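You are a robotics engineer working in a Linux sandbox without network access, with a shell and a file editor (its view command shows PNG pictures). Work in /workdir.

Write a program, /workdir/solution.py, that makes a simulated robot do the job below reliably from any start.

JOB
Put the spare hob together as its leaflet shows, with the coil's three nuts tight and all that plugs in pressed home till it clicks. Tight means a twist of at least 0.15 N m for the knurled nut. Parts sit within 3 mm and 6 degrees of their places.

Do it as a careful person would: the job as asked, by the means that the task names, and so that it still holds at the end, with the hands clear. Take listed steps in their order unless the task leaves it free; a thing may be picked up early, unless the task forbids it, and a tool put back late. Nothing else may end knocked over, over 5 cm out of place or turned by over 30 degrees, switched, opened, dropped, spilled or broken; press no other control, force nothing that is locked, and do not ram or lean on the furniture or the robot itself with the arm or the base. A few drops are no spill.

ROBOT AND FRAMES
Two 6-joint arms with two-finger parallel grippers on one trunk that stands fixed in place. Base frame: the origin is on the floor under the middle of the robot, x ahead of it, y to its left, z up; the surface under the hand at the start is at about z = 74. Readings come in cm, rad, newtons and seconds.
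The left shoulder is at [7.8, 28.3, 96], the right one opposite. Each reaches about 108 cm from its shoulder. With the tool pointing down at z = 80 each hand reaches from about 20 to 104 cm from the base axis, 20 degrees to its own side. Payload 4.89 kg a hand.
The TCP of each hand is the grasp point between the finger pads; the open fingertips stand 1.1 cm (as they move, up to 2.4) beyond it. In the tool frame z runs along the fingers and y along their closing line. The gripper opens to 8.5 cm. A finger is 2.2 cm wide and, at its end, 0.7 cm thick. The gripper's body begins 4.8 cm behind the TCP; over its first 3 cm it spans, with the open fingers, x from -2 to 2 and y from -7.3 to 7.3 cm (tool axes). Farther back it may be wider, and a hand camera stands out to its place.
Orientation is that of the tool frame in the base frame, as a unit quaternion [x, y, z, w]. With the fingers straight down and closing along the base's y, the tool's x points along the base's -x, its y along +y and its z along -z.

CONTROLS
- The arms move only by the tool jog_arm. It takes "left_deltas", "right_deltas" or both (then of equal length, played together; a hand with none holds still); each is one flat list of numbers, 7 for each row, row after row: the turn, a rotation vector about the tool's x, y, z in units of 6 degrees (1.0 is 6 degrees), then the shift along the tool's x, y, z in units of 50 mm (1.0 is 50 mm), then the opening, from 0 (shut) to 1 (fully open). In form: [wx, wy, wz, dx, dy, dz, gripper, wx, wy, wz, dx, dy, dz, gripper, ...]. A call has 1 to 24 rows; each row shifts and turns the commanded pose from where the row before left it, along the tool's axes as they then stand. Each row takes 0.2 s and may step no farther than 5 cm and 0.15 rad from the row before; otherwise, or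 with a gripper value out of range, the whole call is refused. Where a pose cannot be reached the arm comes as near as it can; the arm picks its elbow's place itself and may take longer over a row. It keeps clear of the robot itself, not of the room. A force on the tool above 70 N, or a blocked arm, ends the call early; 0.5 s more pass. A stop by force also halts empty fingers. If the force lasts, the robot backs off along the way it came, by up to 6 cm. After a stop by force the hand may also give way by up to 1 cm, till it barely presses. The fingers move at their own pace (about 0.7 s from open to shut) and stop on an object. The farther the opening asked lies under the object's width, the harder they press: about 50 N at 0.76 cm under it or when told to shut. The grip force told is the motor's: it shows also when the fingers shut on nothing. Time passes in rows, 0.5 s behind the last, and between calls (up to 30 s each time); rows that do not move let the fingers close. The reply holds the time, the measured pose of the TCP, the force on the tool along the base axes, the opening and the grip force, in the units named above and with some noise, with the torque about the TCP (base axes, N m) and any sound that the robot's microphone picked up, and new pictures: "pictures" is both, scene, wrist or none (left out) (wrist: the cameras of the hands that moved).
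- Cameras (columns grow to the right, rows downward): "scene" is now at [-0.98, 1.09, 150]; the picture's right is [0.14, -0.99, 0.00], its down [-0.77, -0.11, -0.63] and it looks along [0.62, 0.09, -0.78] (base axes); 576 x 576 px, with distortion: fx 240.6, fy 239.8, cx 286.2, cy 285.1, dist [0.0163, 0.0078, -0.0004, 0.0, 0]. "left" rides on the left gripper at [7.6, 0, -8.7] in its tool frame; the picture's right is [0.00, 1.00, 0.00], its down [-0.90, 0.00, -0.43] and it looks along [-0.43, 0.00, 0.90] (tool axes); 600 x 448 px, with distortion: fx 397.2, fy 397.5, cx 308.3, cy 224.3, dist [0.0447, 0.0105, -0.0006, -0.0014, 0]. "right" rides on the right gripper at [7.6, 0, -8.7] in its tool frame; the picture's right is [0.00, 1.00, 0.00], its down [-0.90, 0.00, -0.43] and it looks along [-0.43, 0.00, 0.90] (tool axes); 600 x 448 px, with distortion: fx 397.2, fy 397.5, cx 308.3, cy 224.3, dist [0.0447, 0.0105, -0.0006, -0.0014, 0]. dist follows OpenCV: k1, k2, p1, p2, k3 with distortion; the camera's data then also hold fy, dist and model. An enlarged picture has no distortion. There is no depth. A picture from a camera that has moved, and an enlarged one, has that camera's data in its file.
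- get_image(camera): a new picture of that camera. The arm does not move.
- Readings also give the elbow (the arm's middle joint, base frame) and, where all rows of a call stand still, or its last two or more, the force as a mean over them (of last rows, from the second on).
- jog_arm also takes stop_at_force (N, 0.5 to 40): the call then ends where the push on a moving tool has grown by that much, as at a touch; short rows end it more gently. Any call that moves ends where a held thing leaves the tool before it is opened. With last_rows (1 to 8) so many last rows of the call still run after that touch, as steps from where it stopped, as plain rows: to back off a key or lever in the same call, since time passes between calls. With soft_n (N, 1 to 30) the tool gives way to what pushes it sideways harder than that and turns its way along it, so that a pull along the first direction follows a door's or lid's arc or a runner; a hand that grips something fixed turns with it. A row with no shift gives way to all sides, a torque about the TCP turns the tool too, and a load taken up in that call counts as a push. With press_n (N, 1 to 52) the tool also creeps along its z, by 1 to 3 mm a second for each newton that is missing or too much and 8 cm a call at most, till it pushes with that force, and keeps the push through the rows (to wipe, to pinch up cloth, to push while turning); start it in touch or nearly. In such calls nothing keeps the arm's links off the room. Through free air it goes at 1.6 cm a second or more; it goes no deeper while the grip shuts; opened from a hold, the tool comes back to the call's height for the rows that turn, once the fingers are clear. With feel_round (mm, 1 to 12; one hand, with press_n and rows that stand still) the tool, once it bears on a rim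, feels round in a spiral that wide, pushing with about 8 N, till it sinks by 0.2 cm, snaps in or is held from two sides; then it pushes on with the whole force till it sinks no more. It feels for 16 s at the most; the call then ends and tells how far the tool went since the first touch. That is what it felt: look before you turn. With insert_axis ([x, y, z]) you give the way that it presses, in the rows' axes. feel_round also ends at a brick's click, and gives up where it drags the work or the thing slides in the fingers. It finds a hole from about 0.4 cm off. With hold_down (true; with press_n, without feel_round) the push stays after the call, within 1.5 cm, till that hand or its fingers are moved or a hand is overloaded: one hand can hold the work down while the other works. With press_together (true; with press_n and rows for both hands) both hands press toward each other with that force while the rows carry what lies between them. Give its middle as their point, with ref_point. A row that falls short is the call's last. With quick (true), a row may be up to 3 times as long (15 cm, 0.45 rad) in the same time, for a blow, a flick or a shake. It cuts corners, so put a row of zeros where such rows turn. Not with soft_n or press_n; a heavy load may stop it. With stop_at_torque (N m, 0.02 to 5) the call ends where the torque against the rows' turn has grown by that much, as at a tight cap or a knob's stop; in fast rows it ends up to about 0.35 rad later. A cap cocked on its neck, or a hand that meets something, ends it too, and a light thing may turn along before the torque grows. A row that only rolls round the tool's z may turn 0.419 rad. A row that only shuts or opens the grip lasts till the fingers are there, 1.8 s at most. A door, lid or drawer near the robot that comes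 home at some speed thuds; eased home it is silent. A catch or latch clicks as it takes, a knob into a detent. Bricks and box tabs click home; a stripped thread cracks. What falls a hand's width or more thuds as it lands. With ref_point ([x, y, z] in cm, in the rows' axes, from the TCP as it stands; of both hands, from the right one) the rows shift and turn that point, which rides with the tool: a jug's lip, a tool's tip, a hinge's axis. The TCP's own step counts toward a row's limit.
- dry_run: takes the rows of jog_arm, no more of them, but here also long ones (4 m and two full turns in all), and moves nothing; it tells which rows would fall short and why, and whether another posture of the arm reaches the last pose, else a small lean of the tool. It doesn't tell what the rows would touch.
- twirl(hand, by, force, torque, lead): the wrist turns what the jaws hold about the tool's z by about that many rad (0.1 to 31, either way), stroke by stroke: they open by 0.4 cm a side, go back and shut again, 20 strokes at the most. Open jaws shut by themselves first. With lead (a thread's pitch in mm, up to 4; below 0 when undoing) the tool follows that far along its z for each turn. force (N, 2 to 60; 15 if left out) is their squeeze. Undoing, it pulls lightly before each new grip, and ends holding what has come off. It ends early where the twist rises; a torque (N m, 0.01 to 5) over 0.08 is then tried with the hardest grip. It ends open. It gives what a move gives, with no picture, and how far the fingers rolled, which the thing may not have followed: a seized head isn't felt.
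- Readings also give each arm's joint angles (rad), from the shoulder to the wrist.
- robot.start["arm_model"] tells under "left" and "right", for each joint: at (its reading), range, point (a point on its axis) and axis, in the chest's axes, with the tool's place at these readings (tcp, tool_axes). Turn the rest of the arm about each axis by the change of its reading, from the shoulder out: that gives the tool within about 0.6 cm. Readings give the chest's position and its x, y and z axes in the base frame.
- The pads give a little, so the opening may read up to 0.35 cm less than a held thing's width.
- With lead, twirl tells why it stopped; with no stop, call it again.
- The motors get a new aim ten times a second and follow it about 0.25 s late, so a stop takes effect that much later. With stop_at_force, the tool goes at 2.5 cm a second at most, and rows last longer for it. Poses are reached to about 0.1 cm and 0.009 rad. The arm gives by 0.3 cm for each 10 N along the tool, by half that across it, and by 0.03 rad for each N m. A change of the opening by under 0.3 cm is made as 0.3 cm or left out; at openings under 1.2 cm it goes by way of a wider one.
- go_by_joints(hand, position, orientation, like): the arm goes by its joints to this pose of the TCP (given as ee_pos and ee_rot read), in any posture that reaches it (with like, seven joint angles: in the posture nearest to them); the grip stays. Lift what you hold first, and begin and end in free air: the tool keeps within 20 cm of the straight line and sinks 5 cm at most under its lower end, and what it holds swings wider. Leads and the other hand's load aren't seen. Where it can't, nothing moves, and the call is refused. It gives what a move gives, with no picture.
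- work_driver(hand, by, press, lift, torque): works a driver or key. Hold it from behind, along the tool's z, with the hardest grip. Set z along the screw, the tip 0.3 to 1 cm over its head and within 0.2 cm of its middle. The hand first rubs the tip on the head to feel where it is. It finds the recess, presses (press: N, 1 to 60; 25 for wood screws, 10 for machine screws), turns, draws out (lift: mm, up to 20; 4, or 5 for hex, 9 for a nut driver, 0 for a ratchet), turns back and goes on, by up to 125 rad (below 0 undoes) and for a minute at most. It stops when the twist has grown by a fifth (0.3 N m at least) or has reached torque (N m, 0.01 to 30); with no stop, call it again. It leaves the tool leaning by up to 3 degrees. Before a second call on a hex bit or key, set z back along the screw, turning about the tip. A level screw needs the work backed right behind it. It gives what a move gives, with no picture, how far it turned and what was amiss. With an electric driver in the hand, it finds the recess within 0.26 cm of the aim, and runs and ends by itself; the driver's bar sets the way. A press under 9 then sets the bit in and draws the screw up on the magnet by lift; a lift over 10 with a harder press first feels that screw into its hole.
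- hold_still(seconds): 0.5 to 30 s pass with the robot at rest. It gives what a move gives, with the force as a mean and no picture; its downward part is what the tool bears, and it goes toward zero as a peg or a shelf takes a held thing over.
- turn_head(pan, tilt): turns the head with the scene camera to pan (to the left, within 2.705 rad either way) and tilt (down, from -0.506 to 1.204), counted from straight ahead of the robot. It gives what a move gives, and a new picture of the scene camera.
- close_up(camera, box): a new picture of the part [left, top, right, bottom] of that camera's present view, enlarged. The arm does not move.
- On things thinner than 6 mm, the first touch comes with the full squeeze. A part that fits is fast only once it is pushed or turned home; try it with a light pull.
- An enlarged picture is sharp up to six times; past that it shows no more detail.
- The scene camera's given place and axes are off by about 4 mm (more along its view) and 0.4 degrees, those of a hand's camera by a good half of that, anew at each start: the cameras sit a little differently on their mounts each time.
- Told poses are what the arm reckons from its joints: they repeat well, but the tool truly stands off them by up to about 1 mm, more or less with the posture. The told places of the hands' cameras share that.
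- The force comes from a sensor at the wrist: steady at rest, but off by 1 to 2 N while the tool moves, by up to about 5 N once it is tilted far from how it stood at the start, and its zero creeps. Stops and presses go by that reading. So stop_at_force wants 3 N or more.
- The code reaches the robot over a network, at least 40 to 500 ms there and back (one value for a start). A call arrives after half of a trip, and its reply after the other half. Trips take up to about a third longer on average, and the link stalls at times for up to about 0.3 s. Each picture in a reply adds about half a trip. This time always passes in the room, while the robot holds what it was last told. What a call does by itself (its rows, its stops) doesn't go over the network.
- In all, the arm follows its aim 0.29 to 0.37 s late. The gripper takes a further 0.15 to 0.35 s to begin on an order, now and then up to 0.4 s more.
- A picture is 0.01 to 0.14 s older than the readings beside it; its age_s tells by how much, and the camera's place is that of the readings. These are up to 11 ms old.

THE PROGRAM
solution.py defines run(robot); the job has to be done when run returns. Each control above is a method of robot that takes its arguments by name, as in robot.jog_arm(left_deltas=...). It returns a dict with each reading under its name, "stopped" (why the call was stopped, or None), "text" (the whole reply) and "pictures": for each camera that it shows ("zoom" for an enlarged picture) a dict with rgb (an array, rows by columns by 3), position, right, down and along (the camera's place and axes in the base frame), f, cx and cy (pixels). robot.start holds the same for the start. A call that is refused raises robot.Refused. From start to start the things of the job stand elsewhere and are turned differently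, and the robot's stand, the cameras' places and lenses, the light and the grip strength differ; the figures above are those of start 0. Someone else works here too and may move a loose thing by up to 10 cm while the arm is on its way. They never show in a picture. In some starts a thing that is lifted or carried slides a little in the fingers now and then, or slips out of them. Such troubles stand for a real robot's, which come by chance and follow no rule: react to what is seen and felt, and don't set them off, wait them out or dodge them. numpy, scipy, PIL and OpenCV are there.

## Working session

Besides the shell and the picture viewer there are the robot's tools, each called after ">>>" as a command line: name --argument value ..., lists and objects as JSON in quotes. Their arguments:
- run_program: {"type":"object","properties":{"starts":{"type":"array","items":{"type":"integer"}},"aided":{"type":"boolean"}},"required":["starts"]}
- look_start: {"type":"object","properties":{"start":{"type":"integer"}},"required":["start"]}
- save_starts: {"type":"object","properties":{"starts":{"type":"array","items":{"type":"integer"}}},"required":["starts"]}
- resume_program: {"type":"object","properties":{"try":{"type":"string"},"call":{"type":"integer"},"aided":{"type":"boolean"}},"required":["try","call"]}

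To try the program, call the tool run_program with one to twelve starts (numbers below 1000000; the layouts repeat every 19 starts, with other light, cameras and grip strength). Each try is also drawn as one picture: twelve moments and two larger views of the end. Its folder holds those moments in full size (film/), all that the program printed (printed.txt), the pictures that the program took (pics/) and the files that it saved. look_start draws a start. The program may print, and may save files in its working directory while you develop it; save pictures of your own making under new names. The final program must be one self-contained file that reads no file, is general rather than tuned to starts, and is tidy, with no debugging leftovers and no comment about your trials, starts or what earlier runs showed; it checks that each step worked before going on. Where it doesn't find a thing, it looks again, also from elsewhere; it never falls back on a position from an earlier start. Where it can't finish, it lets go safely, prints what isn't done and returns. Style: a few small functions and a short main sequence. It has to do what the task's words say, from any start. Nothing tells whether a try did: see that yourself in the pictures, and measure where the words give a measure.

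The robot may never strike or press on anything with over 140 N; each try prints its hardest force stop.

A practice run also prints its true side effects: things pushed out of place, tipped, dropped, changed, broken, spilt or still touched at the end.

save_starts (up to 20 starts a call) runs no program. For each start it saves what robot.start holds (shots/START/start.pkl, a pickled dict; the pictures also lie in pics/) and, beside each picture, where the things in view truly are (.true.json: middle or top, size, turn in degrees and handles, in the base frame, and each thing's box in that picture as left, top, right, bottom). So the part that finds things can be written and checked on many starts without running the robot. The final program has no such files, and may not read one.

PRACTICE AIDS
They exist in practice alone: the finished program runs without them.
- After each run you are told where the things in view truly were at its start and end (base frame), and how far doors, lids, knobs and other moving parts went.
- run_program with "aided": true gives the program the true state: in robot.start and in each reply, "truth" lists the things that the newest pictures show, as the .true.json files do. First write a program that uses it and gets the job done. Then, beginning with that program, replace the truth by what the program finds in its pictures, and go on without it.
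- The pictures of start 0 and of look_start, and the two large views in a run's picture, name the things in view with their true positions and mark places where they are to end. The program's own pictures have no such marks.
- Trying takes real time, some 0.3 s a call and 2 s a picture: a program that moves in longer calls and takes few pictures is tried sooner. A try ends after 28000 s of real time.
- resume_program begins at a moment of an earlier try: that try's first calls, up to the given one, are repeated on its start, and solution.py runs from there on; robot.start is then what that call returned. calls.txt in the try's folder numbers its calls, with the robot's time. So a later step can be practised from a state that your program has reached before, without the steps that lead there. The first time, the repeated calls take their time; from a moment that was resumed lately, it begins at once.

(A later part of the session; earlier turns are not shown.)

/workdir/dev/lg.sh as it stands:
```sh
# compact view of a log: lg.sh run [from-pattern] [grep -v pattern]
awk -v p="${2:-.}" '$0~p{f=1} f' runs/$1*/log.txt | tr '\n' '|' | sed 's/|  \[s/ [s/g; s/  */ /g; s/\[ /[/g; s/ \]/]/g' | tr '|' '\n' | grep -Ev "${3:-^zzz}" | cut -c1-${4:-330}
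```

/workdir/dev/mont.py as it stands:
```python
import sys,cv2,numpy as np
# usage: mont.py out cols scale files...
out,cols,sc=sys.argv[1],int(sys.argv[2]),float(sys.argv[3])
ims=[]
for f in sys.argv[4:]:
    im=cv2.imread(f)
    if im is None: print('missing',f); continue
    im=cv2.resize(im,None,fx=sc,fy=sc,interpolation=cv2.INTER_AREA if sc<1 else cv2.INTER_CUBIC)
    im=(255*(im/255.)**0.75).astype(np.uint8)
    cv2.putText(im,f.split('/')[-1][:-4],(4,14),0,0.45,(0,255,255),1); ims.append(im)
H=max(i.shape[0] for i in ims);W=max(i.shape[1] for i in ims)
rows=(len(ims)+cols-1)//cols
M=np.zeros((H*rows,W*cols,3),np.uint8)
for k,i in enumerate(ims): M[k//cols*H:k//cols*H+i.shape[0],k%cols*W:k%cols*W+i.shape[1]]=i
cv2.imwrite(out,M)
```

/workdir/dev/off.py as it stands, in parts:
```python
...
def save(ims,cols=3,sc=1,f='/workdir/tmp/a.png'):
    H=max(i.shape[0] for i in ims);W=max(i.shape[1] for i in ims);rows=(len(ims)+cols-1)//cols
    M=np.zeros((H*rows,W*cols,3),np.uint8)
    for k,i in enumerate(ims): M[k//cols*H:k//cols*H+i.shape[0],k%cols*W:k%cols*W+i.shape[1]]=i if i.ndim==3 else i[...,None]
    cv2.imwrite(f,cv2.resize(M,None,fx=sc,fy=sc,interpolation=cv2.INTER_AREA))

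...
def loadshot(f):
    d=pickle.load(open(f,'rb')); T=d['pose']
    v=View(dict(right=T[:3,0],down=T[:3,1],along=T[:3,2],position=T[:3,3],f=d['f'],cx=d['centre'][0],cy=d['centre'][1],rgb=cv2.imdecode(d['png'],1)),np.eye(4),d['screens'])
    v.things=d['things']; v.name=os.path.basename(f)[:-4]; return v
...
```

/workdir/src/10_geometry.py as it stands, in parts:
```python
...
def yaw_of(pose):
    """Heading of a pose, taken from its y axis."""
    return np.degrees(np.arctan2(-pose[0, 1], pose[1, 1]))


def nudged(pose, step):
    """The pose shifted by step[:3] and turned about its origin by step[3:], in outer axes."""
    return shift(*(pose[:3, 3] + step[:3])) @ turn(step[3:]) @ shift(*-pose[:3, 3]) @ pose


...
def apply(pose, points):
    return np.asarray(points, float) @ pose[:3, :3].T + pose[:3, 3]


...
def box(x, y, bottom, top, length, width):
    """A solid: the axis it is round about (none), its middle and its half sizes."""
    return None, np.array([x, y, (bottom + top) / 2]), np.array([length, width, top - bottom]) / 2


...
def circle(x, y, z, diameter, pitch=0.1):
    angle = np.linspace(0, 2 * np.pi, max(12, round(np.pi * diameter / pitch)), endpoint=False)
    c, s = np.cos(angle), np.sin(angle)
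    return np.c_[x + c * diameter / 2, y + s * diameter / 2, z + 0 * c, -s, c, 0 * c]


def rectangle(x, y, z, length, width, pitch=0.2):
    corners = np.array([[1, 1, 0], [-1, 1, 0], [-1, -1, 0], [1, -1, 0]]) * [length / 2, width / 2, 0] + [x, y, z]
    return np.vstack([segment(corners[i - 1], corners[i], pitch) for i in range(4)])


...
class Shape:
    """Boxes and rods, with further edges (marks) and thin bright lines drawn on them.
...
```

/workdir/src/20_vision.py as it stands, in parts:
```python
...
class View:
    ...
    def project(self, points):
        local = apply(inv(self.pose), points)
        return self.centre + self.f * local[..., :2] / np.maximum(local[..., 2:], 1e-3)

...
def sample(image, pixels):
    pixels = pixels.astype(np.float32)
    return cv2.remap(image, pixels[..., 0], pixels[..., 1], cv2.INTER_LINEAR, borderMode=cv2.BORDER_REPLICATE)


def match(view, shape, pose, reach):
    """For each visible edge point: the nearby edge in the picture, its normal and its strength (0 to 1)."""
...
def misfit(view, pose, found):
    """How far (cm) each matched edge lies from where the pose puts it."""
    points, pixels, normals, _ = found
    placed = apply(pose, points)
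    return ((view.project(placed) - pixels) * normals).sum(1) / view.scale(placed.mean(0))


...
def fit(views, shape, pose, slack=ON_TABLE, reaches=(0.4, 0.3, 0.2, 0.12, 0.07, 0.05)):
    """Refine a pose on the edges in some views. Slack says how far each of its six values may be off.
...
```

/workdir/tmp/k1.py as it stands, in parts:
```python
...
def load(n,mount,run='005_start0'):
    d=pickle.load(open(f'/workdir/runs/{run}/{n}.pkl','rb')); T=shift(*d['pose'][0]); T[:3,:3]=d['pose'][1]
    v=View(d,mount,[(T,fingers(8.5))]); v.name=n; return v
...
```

```bash
cd /workdir && cat > tmp/t3.py <<'EOF'
exec(open('/workdir/dev/off.py').read())
fs=[f for f in sorted(glob.glob('runs/016_start2/s*_sight.pkl')) if int(os.path.basename(f)[1:4])>=98]
vs=[loadshot(f) for f in fs[:6]]
print([v.name for v in vs])
def mk(p):
    cx,di,do,zr,w,zt,xi,di2,do2=p
    return Shape([box(11.9-w/2,0,5.85,zt,w,20)],[rectangle(0,0,5.85,23.8,20,.3),circle(cx,0,zr,di,.3),circle(cx,0,zr,do,.3),circle(cx,0,zr,di2,.3),circle(cx,0,zr,do2,.3)],plain=[box(0,0,0,5.85,23.8,20)],pitch=.3)
v=vs[0]; P=v.things[0][1]; print(P[:3,3],yaw_of(P))
# top-down rectification of the hover pictures at two heights
ims=[]
for v in vs[:3]:
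  P=v.things[0][1]
  for z in (5.85,7.3):
    xs,ys=np.meshgrid(np.arange(14,-8,-.04),np.arange(12,-12,-.04),indexing='ij')
    pts=apply(P,np.dstack([xs,ys,0*xs+z])); im=sample(v.rgb,v.project(pts))
    im=(255*(im[:,:,::-1]/255)**.7).astype(np.uint8).copy()
    u=lambda x,y:(int((12-y)/.04),int((14-x)/.04))
    if z<6:
        for d in (13.61,14.49): cv2.circle(im,u(1.8,0),int(d/2/.04),(255,0,255),1)
        cv2.rectangle(im,u(11.9,10),u(-11.9,-10),(255,0,255),1)
    else: cv2.rectangle(im,u(11.9,10),u(9.9,-10),(255,0,255),1)
    ims.append(im)
save(ims[:4],2,1)
EOF
python3 tmp/t3.py
```

```text
['s098_sight', 's101_sight', 's104_sight', 's107_sight', 's110_sight', 's111_sight']
[84.126 40.011 74.   ] -104.96308708169296
```

View /workdir/tmp/a.png

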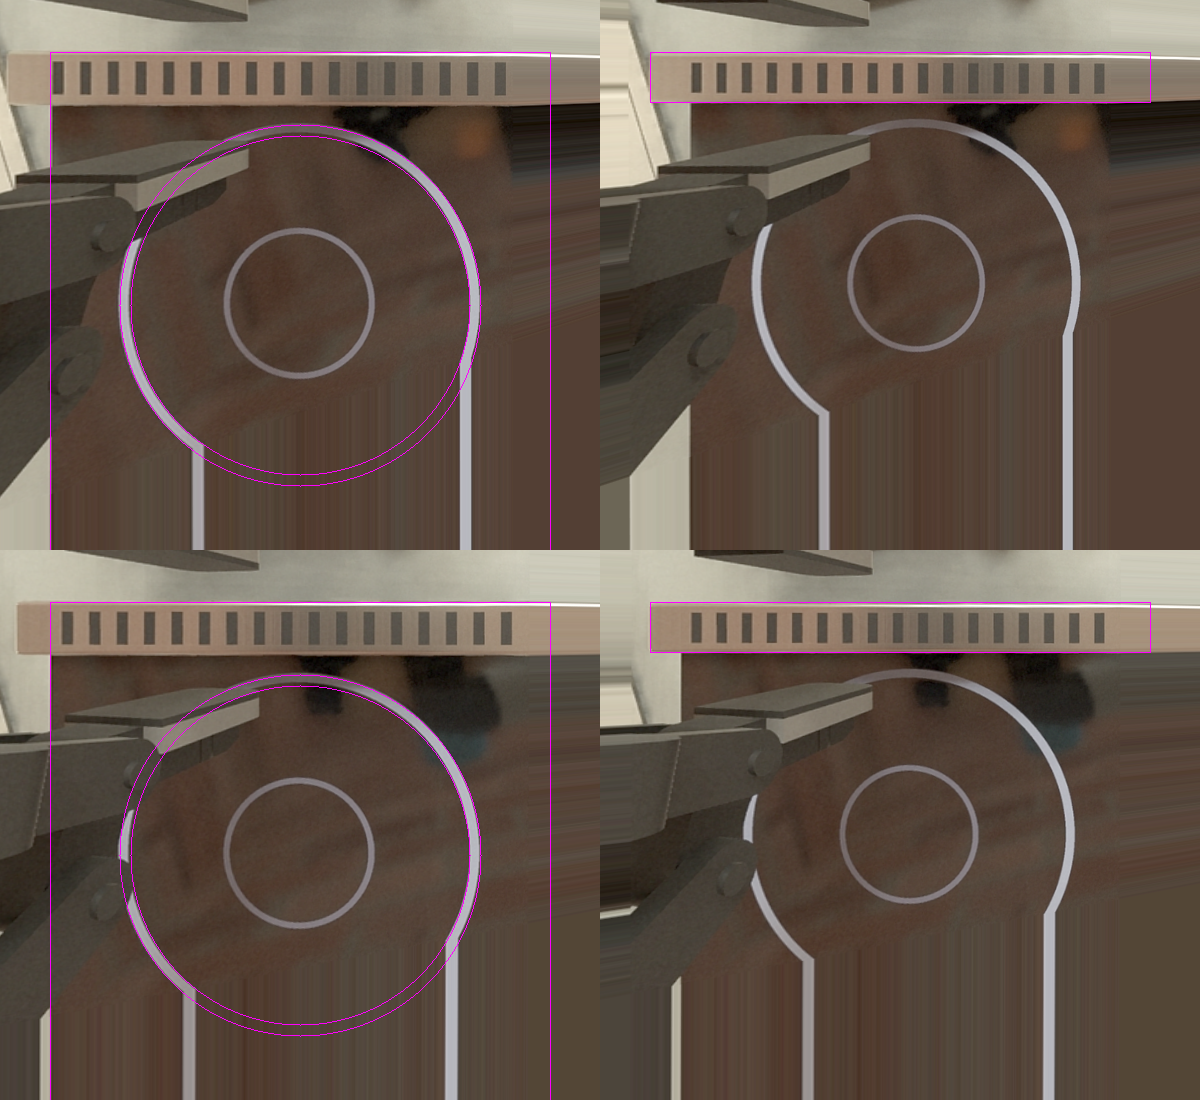

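```bash
cd /workdir && cat > tmp/t3.py <<'EOF'
exec(open('/workdir/dev/off.py').read())
fs=[f for f in sorted(glob.glob('runs/016_start2/s*_sight.pkl')) if int(os.path.basename(f)[1:4])>=98]
vs=[loadshot(f) for f in fs[:8]]
def mk(p):
    cx,di,do,w,zt,di2,do2,sx,sl,sw,sp,zg=p
    return Shape([box(11.9-w/2,0,zg,zt,w,20)],[rectangle(0,0,zg,23.8,20,.3),*(circle(cx,0,zg,d,.3) for d in (di,do,di2,do2)),*(rectangle(sx,k*sp,zt,sl,sw,.3) for k in range(-8,9))],plain=[box(0,0,0,5.5,23.8,20)],pitch=.3)
p=np.array([1.8,13.61,14.42,2,7.3,5.55,6.05,10.9,1.2,.4,1.0,5.85]); poses=[v.things[0][1] for v in vs]
for it in range(5):
    sh=mk(p); res=[fit([v],sh,P,np.array([3,3,0,0,0,30.]),(.1,.07,.05)) for v,P in zip(vs,poses)]; poses=[r[0] for r in res]
    M=[match(v,sh,P,.08) for v,P in zip(vs,poses)]
    idx=[cKDTree(sh.edges[:,:3]).query(m[0])[1] for m in M]
    def err(q):
        e=mk(q[:12]).edges
        if len(e)!=len(sh.edges): e=sh.edges
        return np.concatenate([misfit(v,nudged(P,np.array([*q[12+3*k:14+3*k],0,0,0,q[14+3*k]])),(e[i,:3],*m[1:]))*m[3] for k,(v,P,m,i) in enumerate(zip(vs,poses,M,idx))])
    r=least_squares(err,np.r_[p,np.zeros(3*len(vs))],loss='cauchy',f_scale=.02,diff_step=None,max_nfev=6); p=r.x[:12]
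    print(p,np.round([r[1] for r in res],2))
print(poses[0][:3,3],apply(poses[0],[0,0,0]))
EOF
python3 tmp/t3.py; grep -o '"name": "glass[^}]*' shots/2/pics/000_scene.true.json | head -2; python3 -c "
import json;d=json.load(open('/workdir/shots/2/pics/000_scene.true.json'));d=d if isinstance(d,list) else d['things']
print([t for t in d if 'cover' in t['name']])"
```

```text
[ 1.932 13.645 14.442  1.998  7.343  5.548  6.049 10.891  1.204  0.399  1.001  5.842] [0.62 0.71 0.58 0.76 0.53 0.67 0.69 0.55]
[ 1.907 13.667 14.445  1.966  7.388  5.554  6.052 10.92   1.203  0.41   0.993  5.83 ] [0.88 0.88 0.85 0.85 0.78 0.87 0.88 0.85]
[ 1.906 13.668 14.446  1.965  7.393  5.555  6.052 10.921  1.203  0.409  1.005  5.83 ] [0.89 0.9  0.89 0.88 0.87 0.89 0.89 0.88]
[ 1.906 13.67  14.449  1.963  7.405  5.556  6.053 10.922  1.201  0.405  1.001  5.828] [0.91 0.93 0.91 0.95 0.88 0.93 0.93 0.9 ]
[ 1.909 13.683 14.463  1.951  7.401  5.562  6.059 10.934  1.198  0.402  1.001  5.816] [0.94 0.95 0.94 0.95 0.92 0.94 0.94 0.93]
[84.192 40.025 74.   ] [84.192 40.025 74.   ]
"name": "glass-topped cover", "centre": [82.4, 43.1, 77.7], "size": [20.0, 23.8, 7.4], "yaw": -109.0, "tilt": 0, "foot_top_z": [74.0, 81.4], "box": [176, 215, 244, 263]
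[{'name': 'glass-topped cover', 'centre': [82.4, 43.1, 77.7], 'size': [20.0, 23.8, 7.4], 'yaw': -109.0, 'tilt': 0, 'foot_top_z': [74.0, 81.4], 'box': [176, 215, 244, 263]}]
```

```bash
cd /workdir && sh dev/lg.sh 016_start2 "state 8" "^(holes|real)" 170 | head -9; grep -h "^review" runs/016*/log.txt runs/014*/log.txt | awk '{print $2}' | sort -n | tr '\n' ' '; echo;  grep -h "^sight" runs/016_start{0,2,12}/log.txt runs/014*/log.txt | sed 's/\[.*//' | awk '{s=$NF; $NF=""; a[$0]=a[$0]" "s} END{for(k in a) print k,a[k]}'; grep -h "^room" runs/016*/log.txt | tr -d "'" | sed 's/\.0,/,/g'; python3 dev/mont.py tmp/a.png 3 0.7 $(ls runs/016_start2/s04[6-9]*.jpg runs/016_start2/s05[01]*.jpg)
```

```text
== state 8 at call 429
MOVE left cover 1 0.60 [82.59 43.05 80.58] [84. 40.]
sight cover 0.77 [-0.26 -0.15] 0.11 [s048]
grip -0.01 2.00 2.00 60.50
put 0.44 [0.1, -0.6, -4.5]
MOVE left fuse in its cradle 2 0.60 [65.56 47.7 74.76] [73.91 13.11]
sight fuse in its cradle 0.45 [-0.23 0.09] 1.19 [s049]
TROUBLE the fuse in its cradle is not where it was [65.54 45.71 82.09]
MOVE left fuse in its cradle 2 0.60 [65.59 47.73 74.76] [73.91 13.11]
0.48 0.68 0.74 0.77 0.81 0.82 0.82 0.82 0.83 0.85 0.86 0.86 0.88 0.89 0.90 0.90 0.90 0.90 0.90 0.91 0.91 0.91 0.91 0.91 0.92 0.92 0.92 0.92 0.92 0.93 0.95 0.96 0.96 0.97 0.98 0.98 0.98 0.99 
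sight cover   0.77 0.70 0.73 0.74 0.76 0.70 0.73 0.70 0.70 0.73 0.71 0.72 0.73 0.72 0.71 0.67 0.70
sight capacitor   0.97 0.98 0.87 0.94 0.99 0.94 0.95 0.98 0.94 0.83 0.95 0.98 0.80 0.74 0.98 0.98 0.68
sight fan   0.96 0.95 0.96
sight heat sink   0.82 0.87 0.88
sight choke   0.87 0.89 0.88
sight coil   0.78 0.78 0.73
sight relay   0.96 0.95 0.95 0.83
sight nut   0.83 0.84 0.82 0.82 0.88 0.89
sight fuse in its cradle   0.45 0.81 0.80
sight control board   0.86 0.85 0.72 0.79 0.83
sight filter   0.98 0.93 0.95 0.92 0.93
sight red cap   0.97
sight spacer   0.93 0.92 0.91 0.90 0.91 0.92 0.90
room [(relay, 48, -26, 0.87), (red cap, 56, -12, 0.87), (filter, 50, -30, 0.86), (capacitor, 70, -24, 0.83), (spacer, 85, -32, 0.89), (spacer, 83, -26, 0.87), (spacer, 50, -20, 0.93), (coil, 82, -10, 0.78), (heat sink, 93, -29, 0.8), (base, 72, 13, 0.76), (nut, 60, -5, 0.89), (nut, 54, 8, 0.86), (fan, 68, -13, 0.91), (choke, 48, 14, 0.83), (nut, 45, -8, 0.87), (knob, 61, -14, 0.79), (control board, 45, 25, 0.85), (capacitor, 88, 19, 0.88), (fuse in its cradle, 61, 48, 0.84), (cover, 76, 47, 0.84)]
room [(spacer, 56, -31, 0.91), (red cap, 77, -21, 0.83), (nut, 77, -10, 0.8), (filter, 67, -11, 0.8), (fan, 82, -27, 0.89), (capacitor, 73, -23, 0.87), (spacer, 101, -30, 0.86), (coil, 88, -9, 0.77), (nut, 100, -19, 0.84), (choke, 95, 7, 0.8), (capacitor, 119, -29, 0.6), (spacer, 79, -4, 0.92), (relay, 60, 16, 0.85), (nut, 59, 3, 0.86), (capacitor, 66, -4, 0.83), (knob, 54, -10, 0.75), (heat sink, 55, -22, 0.78), (control board, 57, 26, 0.81), (base, 77, 13, 0.82), (fuse in its cradle, 66, 48, 0.8), (cover, 81, 39, 0.85)]
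room [(nut, 59, -27, 0.84), (nut, 49, -22, 0.85), (spacer, 60, -21, 0.85), (spacer, 59, -31, 0.92), (capacitor, 82, -26, 0.84), (capacitor, 66, -31, 0.83), (fan, 67, -23, 0.92), (nut, 76, -21, 0.83), (coil, 79, -8, 0.82), (base, 67, 13, 0.81), (relay, 55, -7, 0.9), (filter, 60, -6, 0.84), (choke, 50, 15, 0.8), (red cap, 46, 1, 0.91), (heat sink, 39, -4, 0.84), (spacer, 47, 7, 0.93), (control board, 49, 29, 0.84), (knob, 44, 12, 0.73), (cover, 72, 41, 0.76), (fuse in its cradle, 56, 48, 0.77)]
room [(nut, 64, -22, 0.85), (red cap, 50, -25, 0.92), (spacer, 60, -41, 0.91), (nut, 71, -20, 0.85), (filter, 64, -14, 0.84), (fan, 84, -25, 0.91), (capacitor, 69, -8, 0.89), (knob, 64, -28, 0.81), (capacitor, 55, -12, 0.81), (spacer, 72, -14, 0.88), (relay, 95, -24, 0.84), (heat sink, 84, -32, 0.75), (coil, 88, -8, 0.83), (nut, 93, 6, 0.85), (spacer, 72, -0, 0.93), (base, 77, 13, 0.76), (choke, 56, 6, 0.86), (control board, 51, 20, 0.78), (fuse in its cradle, 66, 48, 0.77), (cover, 83, 43, 0.89)]
```

View /workdir/tmp/a.png

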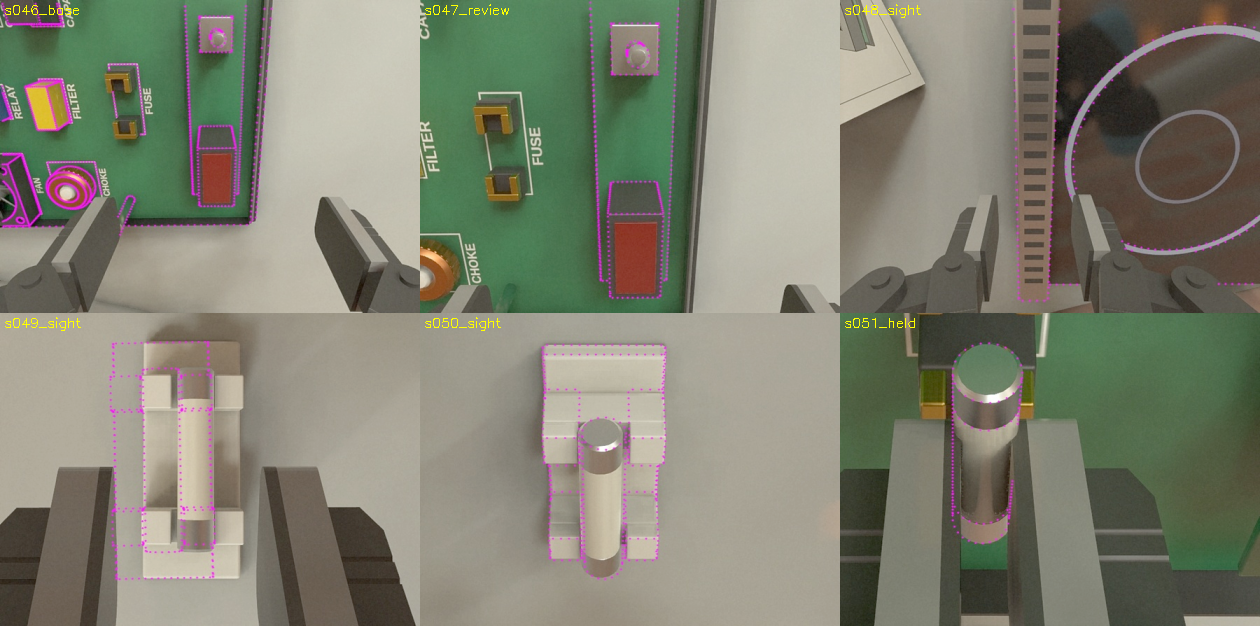

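```bash
cd /workdir && ls && wc -l src/*.py dev/*.py && cat src/10_geometry.py src/20_vision.py
```

```text
dev
pics
runs
shots
solution.py
src
start0
tmp
  202 src/10_geometry.py
  163 src/20_vision.py
  164 src/30_hand.py
  172 src/35_kinds.py
  213 src/40_room.py
  161 src/50_plan.py
  357 src/60_work.py
   49 dev/base0.py
    7 dev/build.py
   14 dev/cam0.py
   49 dev/dbg.py
   16 dev/e1.py
    5 dev/ed.py
   16 dev/kin0.py
   42 dev/meas.py
   15 dev/mont.py
   50 dev/off.py
   29 dev/sweep.py
   11 dev/t_map.py
   45 dev/t_plan.py
   22 dev/t_room.py
   10 dev/t_show.py
   17 dev/t_tint.py
   25 dev/t_travel.py
 1854 total
import collections
import copy
import functools
import itertools
import re

import cv2
import numpy as np
from scipy.optimize import least_squares
from scipy.spatial import cKDTree
from scipy.spatial.transform import Rotation

# Lengths are in cm and angles in degrees. A pose is a 4 x 4 matrix.
X, Y, Z = np.eye(3)
CUBE = np.array([[i, j, k] for i in (-1, 1) for j in (-1, 1) for k in (-1, 1)])


class Trouble(Exception):
    """A step did not work."""


class Slip(Trouble):
    """A held thing has left the fingers."""


# ---------------------------------------------------------------- poses

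def shift(x=0.0, y=0.0, z=0.0):
    pose = np.eye(4)
    pose[:3, 3] = x, y, z
    return pose


def turn(vector):
    pose = np.eye(4)
    pose[:3, :3] = Rotation.from_rotvec(np.radians(vector)).as_matrix()
    return pose


def turn_of(pose):
    return np.degrees(Rotation.from_matrix(pose[:3, :3]).as_rotvec())


def flat(x, y, z, yaw=0.0):
    return shift(x, y, z) @ turn(Z * yaw)


def tilt_of(pose):
    """How far a pose's z axis is from the vertical, up or down."""
    return np.degrees(np.arccos(min(abs(pose[2, 2]), 1)))


def yaw_of(pose):
    """Heading of a pose, taken from its y axis."""
    return np.degrees(np.arctan2(-pose[0, 1], pose[1, 1]))


def nudged(pose, step):
    """The pose shifted by step[:3] and turned about its origin by step[3:], in outer axes."""
    return shift(*(pose[:3, 3] + step[:3])) @ turn(step[3:]) @ shift(*-pose[:3, 3]) @ pose


def alike(one, other):
    return norm(one[:3, 3] - other[:3, 3]) < 0.6 and abs(one[:3, :3] - other[:3, :3]).max() < 0.1


def apply(pose, points):
    return np.asarray(points, float) @ pose[:3, :3].T + pose[:3, 3]


def wrapped(angle, period=360.0):
    return (angle + period / 2) % period - period / 2


inv = np.linalg.inv
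norm = np.linalg.norm


# ---------------------------------------------------------------- shapes

def box(x, y, bottom, top, length, width):
    """A solid: the axis it is round about (none), its middle and its half sizes."""
    return None, np.array([x, y, (bottom + top) / 2]), np.array([length, width, top - bottom]) / 2


def rod(x, y, bottom, top, diameter):
    return 2, np.array([x, y, (bottom + top) / 2]), np.array([diameter, diameter, top - bottom]) / 2


def lying_rod(x, z, length, diameter):
    return 0, np.array([x, 0, z]), np.array([length, diameter, diameter]) / 2


def ends_of(solid, pitch):
    """Points and tangents round both end faces of a solid."""
    axis, middle, half = solid
    roll = 0 if axis is None else axis + 1
    a, b, c = np.roll(half, -roll)
    rims = np.vstack([rectangle(0, 0, z, 2 * a, 2 * b, pitch) if axis is None else circle(0, 0, z, 2 * a, pitch)
                      for z in (-c, c)])
    return np.c_[np.roll(rims[:, :3], roll, 1) + middle, np.roll(rims[:, 3:], roll, 1)]


def segment(a, b, pitch):
    """Points and tangents along a straight edge, without its ends."""
    count = max(2, round(norm(b - a) / pitch))
    points = a + (b - a) * ((np.arange(count) + 0.5) / count)[:, None]
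    return np.c_[points, np.tile((b - a) / norm(b - a), (count, 1))]


def circle(x, y, z, diameter, pitch=0.1):
    angle = np.linspace(0, 2 * np.pi, max(12, round(np.pi * diameter / pitch)), endpoint=False)
    c, s = np.cos(angle), np.sin(angle)
    return np.c_[x + c * diameter / 2, y + s * diameter / 2, z + 0 * c, -s, c, 0 * c]


def rectangle(x, y, z, length, width, pitch=0.2):
    corners = np.array([[1, 1, 0], [-1, 1, 0], [-1, -1, 0], [1, -1, 0]]) * [length / 2, width / 2, 0] + [x, y, z]
    return np.vstack([segment(corners[i - 1], corners[i], pitch) for i in range(4)])


def skin(solids, pitch):
    """Points all over the surfaces of some solids."""
    points = []
    for axis, middle, half in solids:
        grid = np.stack(np.meshgrid(*(np.linspace(-1, 1, int(2 * size / pitch) + 2) for size in half)), -1)
        grid = grid[abs(grid).max(3) == 1]
        if axis is not None:
            across = grid * (1 - np.eye(3)[axis])
            grid += across * (abs(across).max(1) / (norm(across, axis=1) + 1e-9) - 1)[:, None]
        points.append(middle + grid * half)
    return np.vstack(points)


def blocked(points, eye, solids):
    """Which points have a solid between them and the eye."""
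    way = eye - points + 1e-9
    hit = np.zeros(len(points), bool)
    for axis, middle, half in solids:
        start, half = points - middle, half - 0.015
        one, other = (-half - start) / way, (half - start) / way
        near, far = np.minimum(one, other).max(1), np.maximum(one, other).min(1)
        if axis is not None:
            cross = 1 - np.eye(3)[axis]
            a, b, c = way ** 2 @ cross, (way * start) @ cross, start ** 2 @ cross - half[axis - 1] ** 2
            root = np.sqrt(np.maximum(b * b - a * c, 0))
            near, far = np.maximum(near, (-b - root) / a), np.minimum(far, (-b + root) / a)
        hit |= (near < far) & (far > 0)
    return hit


class Shape:
    """Boxes and rods, with further edges (marks) and thin bright lines drawn on them.

    The plain solids hide what is behind them, but their own edges are not looked for.
    """

    def __init__(self, solids=(), marks=(), lines=(), plain=(), pitch=0.12):
        self.solids, self.pitch = list(solids) + list(plain), pitch
        self.rods = [solid for solid in solids if solid[0] is not None]
        self.lines = np.vstack([np.zeros((0, 6)), *lines])
        uprights = [segment(middle + half * [i, j, -1], middle + half * [i, j, 1], pitch)
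                    for axis, middle, half in solids if axis is None for i in (-1, 1) for j in (-1, 1)]
        self.edges = np.vstack([*marks, *(ends_of(solid, pitch) for solid in solids), *uprights])
        self.hulls = [apply(shift(*middle), half * CUBE) if axis is None else ends_of((axis, middle, half), 1.0)[:, :3]
                      for axis, middle, half in self.solids]
        self.middle = (self.edges[:, :3].min(0) + self.edges[:, :3].max(0)) / 2
        self.radius = norm(self.edges[:, :3] - self.middle, axis=1).max()

    def skin(self):
        return skin(self.solids, 0.6 + self.radius / 40)

    def outline(self, eye):
        """Points, tangents and is-a-line flags of the edges that an eye (in the shape's axes) sees."""
        edges = [self.lines, self.edges]
        for axis, middle, half in self.rods:
            along, radius = np.eye(3)[axis], half[axis - 1]
            away = (eye - middle) * (1 - along)
            share = radius / max(norm(away), 1e-6)
            for side in (-1, 1) if share < 0.8 else ():
                rim = middle + share * (share * away + side * np.sqrt(1 - share ** 2) * np.cross(along, away))
                edges.append(segment(rim - half * along, rim + half * along, self.pitch))
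        edges = np.vstack(edges)
        seen = ~blocked(edges[:, :3], eye, self.solids)
        return edges[seen, :3], edges[seen, 3:], (np.arange(len(edges)) < len(self.lines))[seen]


class Group:
    """Shapes in fixed poses that hide one another. It serves as one shape, of the size of the first."""

    def __init__(self, members):
        self.members = members
        self.middle, self.radius = members[0][1].middle, members[0][1].radius

    def outline(self, eye):
        parts = [(pose, *shape.outline(apply(inv(pose), eye))) for pose, shape in self.members]
        edges = np.vstack([np.c_[apply(pose, points), tangents @ pose[:3, :3].T, is_line]
                           for pose, points, tangents, is_line in parts])
        for pose, shape in self.members:
            edges = edges[~blocked(apply(inv(pose), edges[:, :3]), apply(inv(pose), eye), shape.solids)]
        return edges[:, :3], edges[:, 3:6], edges[:, 6] > 0


# ---------------------------------------------------------------- fitting shapes to pictures

class View:
    """An undistorted picture, its camera's pose and the solids that stand in its way."""

    def __init__(self, picture, mount=np.eye(4), screens=()):
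        axes = np.array([picture["right"], picture["down"], picture["along"]]).T
        self.told = shift(*picture["position"])
        self.told[:3, :3] = Rotation.from_matrix(axes).as_matrix()
        self.pose = self.told @ mount
        self.f, self.centre = picture["f"], np.array([picture["cx"], picture["cy"]])
        self.rgb = picture["rgb"].astype(np.float32)
        self.size = np.array(self.rgb.shape[1::-1])
        self.screens = list(screens)
        self.blurs = {}

    @property
    def eye(self):
        return self.pose[:3, 3]

    def within(self, frame):
        """The same view in the axes of another frame."""
        other = copy.copy(self)
        other.pose = inv(frame) @ self.pose
        other.screens = [(inv(frame) @ pose, solids) for pose, solids in self.screens]
        return other

    def project(self, points):
        local = apply(inv(self.pose), points)
        return self.centre + self.f * local[..., :2] / np.maximum(local[..., 2:], 1e-3)

    def ground(self, pixels, z):
        """Where the rays through these pixels meet the level z."""
        flat_rays = (np.asarray(pixels, float) - self.centre) / self.f
        rays = np.concatenate([flat_rays, np.ones_like(flat_rays[..., :1])], -1) @ self.pose[:3, :3].T
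        return self.eye + rays * (z - self.eye[2]) / rays[..., 2:]

    def scale(self, point):
        """Pixels per cm at a point."""
        return self.f / max(apply(inv(self.pose), point)[2], 1.0)

    def shows(self, points, margin=3):
        pixels = self.project(points)
        seen = ((pixels > margin) & (pixels < self.size - 1 - margin)).all(1)
        for pose, solids in self.screens:
            seen &= ~blocked(apply(inv(pose), points), apply(inv(pose), self.eye), solids)
        return seen

    def tones(self, blur):
        """The picture on a scale that weighs dark and light edges alike."""
        blur = round(2 ** (round(2 * np.log2(blur)) / 2), 2)
        if blur not in self.blurs:
            self.blurs[blur] = cv2.GaussianBlur(np.log(self.rgb + 0.25 * np.median(self.rgb) + 5), (0, 0), blur)
        return self.blurs[blur]

    def outline(self, shape, pose):
        """The visible edge points of a shape, with their pixels, normals there and line flags."""
        points, tangents, is_line = shape.outline(apply(inv(pose), self.eye))
        seen = self.shows(apply(pose, points))
        points, tangents, is_line = points[seen], tangents[seen], is_line[seen]
        pixels = self.project(apply(pose, points))
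        along = self.project(apply(pose, points + 0.01 * tangents)) - pixels
        return points, pixels, along[:, ::-1] * [-1, 1] / (norm(along, axis=1)[:, None] + 1e-9), is_line


def sample(image, pixels):
    pixels = pixels.astype(np.float32)
    return cv2.remap(image, pixels[..., 0], pixels[..., 1], cv2.INTER_LINEAR, borderMode=cv2.BORDER_REPLICATE)


def match(view, shape, pose, reach):
    """For each visible edge point: the nearby edge in the picture, its normal and its strength (0 to 1)."""
    points, pixels, normals, is_line = view.outline(shape, pose)
    if len(points) == 0:
        return points, pixels, normals, np.zeros(0)
    scale = view.scale(apply(pose, points.mean(0)))
    step = max(reach * scale / 8, 0.5)
    offsets = np.arange(-10, 11) * step
    blur = max(0.7 * step, 0.8, 0.012 * scale)
    spots = pixels[:, None] + normals[:, None] * offsets[:, None]
    along = (normals[:, ::-1] * [-1, 1])[:, None] * 1.5 * blur
    tones = sum(sample(view.tones(blur), spots + side * along) for side in (-1, 0, 1)) / 3
    response = norm(tones[:, 2:] - tones[:, :-2], axis=2) * blur / step
    if is_line.any():
        wide = max(blur, 0.035 * scale)
        across = normals[is_line, None] * 2 * wide
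        mid, left, right = (sample(view.tones(wide), spots[is_line, 1:-1] + side * across).sum(2) for side in (0, -1, 1))
        response[is_line] = np.maximum(2 * mid - left - right - 0.5 * abs(left - right), 0) / 3
    peaks = (response[:, 1:-1] >= response[:, :-2]) & (response[:, 1:-1] > response[:, 2:])
    worth = peaks * np.sqrt(response[:, 1:-1]) * np.exp(-0.5 * (np.arange(-8, 9) / 6) ** 2)
    best, rows = worth.argmax(1) + 1, np.arange(len(points))
    before, top, after = (response[rows, best + k] for k in (-1, 0, 1))
    fine = np.clip(0.5 * (before - after) / np.minimum(before - 2 * top + after, -1e-9), -0.5, 0.5)
    strength = np.clip((top - 0.02) / 0.1, 0, 1) * (worth.max(1) > 0)
    return points, pixels + normals * ((best - 9 + fine) * step)[:, None], normals, strength


def misfit(view, pose, found):
    """How far (cm) each matched edge lies from where the pose puts it."""
    points, pixels, normals, _ = found
    placed = apply(pose, points)
    return ((view.project(placed) - pixels) * normals).sum(1) / view.scale(placed.mean(0))


ON_TABLE = np.array([3, 3, 0, 0, 0, 30.0])


def fit(views, shape, pose, slack=ON_TABLE, reaches=(0.4, 0.3, 0.2, 0.12, 0.07, 0.05)):
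    """Refine a pose on the edges in some views. Slack says how far each of its six values may be off.

    Returns the pose and the share of the shape's edges that was found in place.
    """
    free, moved = np.flatnonzero(slack), np.zeros(6)
    for reach in reaches:
        matches = [(view, match(view, shape, nudged(pose, moved), reach)) for view in views]
        matches = [(view, found) for view, found in matches if len(found[0]) > 8]
        if not matches:
            return pose, 0.0
        strength = np.concatenate([found[3] for _, found in matches])

        def errors(step):
            return np.concatenate([misfit(view, nudged(pose, step), found) for view, found in matches])

        for _ in range(3):
            error = errors(moved)
            slopes = np.array([errors(moved + 0.01 * np.eye(6)[k]) - error for k in free]).T / 0.01
            weighted = slopes.T * strength / (1 + (3 * error / reach) ** 2) ** 2 / 0.06 ** 2
            prior = 1 / slack[free] ** 2
            moved[free] -= np.linalg.solve(weighted @ slopes + np.diag(prior), weighted @ error + prior * moved[free])
    near = max(0.04, 1.0 / min(view.scale(pose[:3, 3]) for view, _ in matches))
    return nudged(pose, moved), float(np.mean(strength * np.exp(-0.5 * (errors(moved) / near) ** 2)))


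def search(view, shape, poses, radius, step=0.12):
    """The best of some poses, each slid by up to radius in x and y, and how well its edges lie on the picture's."""
    outlines = [view.outline(shape, pose) for pose in poses]
    outlines = [(pose, pixels[::len(pixels) // 200 + 1], normals[::len(pixels) // 200 + 1])
                for pose, (_, pixels, normals, _) in zip(poses, outlines) if len(pixels) > 8]
    if not outlines:
        return poses[0], 0.0
    centre = apply(outlines[0][0], shape.middle)
    span = int(radius / step)
    half = span + int(1.3 * shape.radius / step) + 8
    axis = np.arange(-half, half + 1) * step
    plane = np.stack(np.broadcast_arrays(axis[:, None], axis, 0.0), -1) + centre
    tones = sample(view.tones(max(0.8, 0.7 * step * view.scale(centre))), view.project(plane))
    slopes = np.stack(np.gradient(tones, axis=(0, 1)), -1)
    angles = np.arange(8) * np.pi / 8
    across = np.array([norm(slopes @ np.float32([np.cos(a), np.sin(a)]), axis=2) for a in angles])
    evidence = np.clip((across - np.roll(across, 4, 0)) / 0.08, 0, 1) ** 0.7
    best = (poses[0], 0.0)
    for pose, pixels, normals in outlines:
        spots = view.ground(pixels, centre[2])
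        along = view.ground(pixels + normals[:, ::-1] * [1, -1], centre[2]) - spots
        facing = np.round(np.arctan2(along[:, 0], -along[:, 1]) * 8 / np.pi).astype(int) % 8
        corners = np.clip(np.round((spots - centre)[:, :2] / step).astype(int) + half - span, 0, 2 * (half - span))
        votes = sum(evidence[k, i:i + 2 * span + 1, j:j + 2 * span + 1] for k, (i, j) in zip(facing, corners))
        if votes.max() / len(spots) > best[1]:
            slide = (np.array(np.unravel_index(votes.argmax(), votes.shape)) - span) * step
            best = (shift(*slide) @ pose, votes.max() / len(spots))
    return best
```

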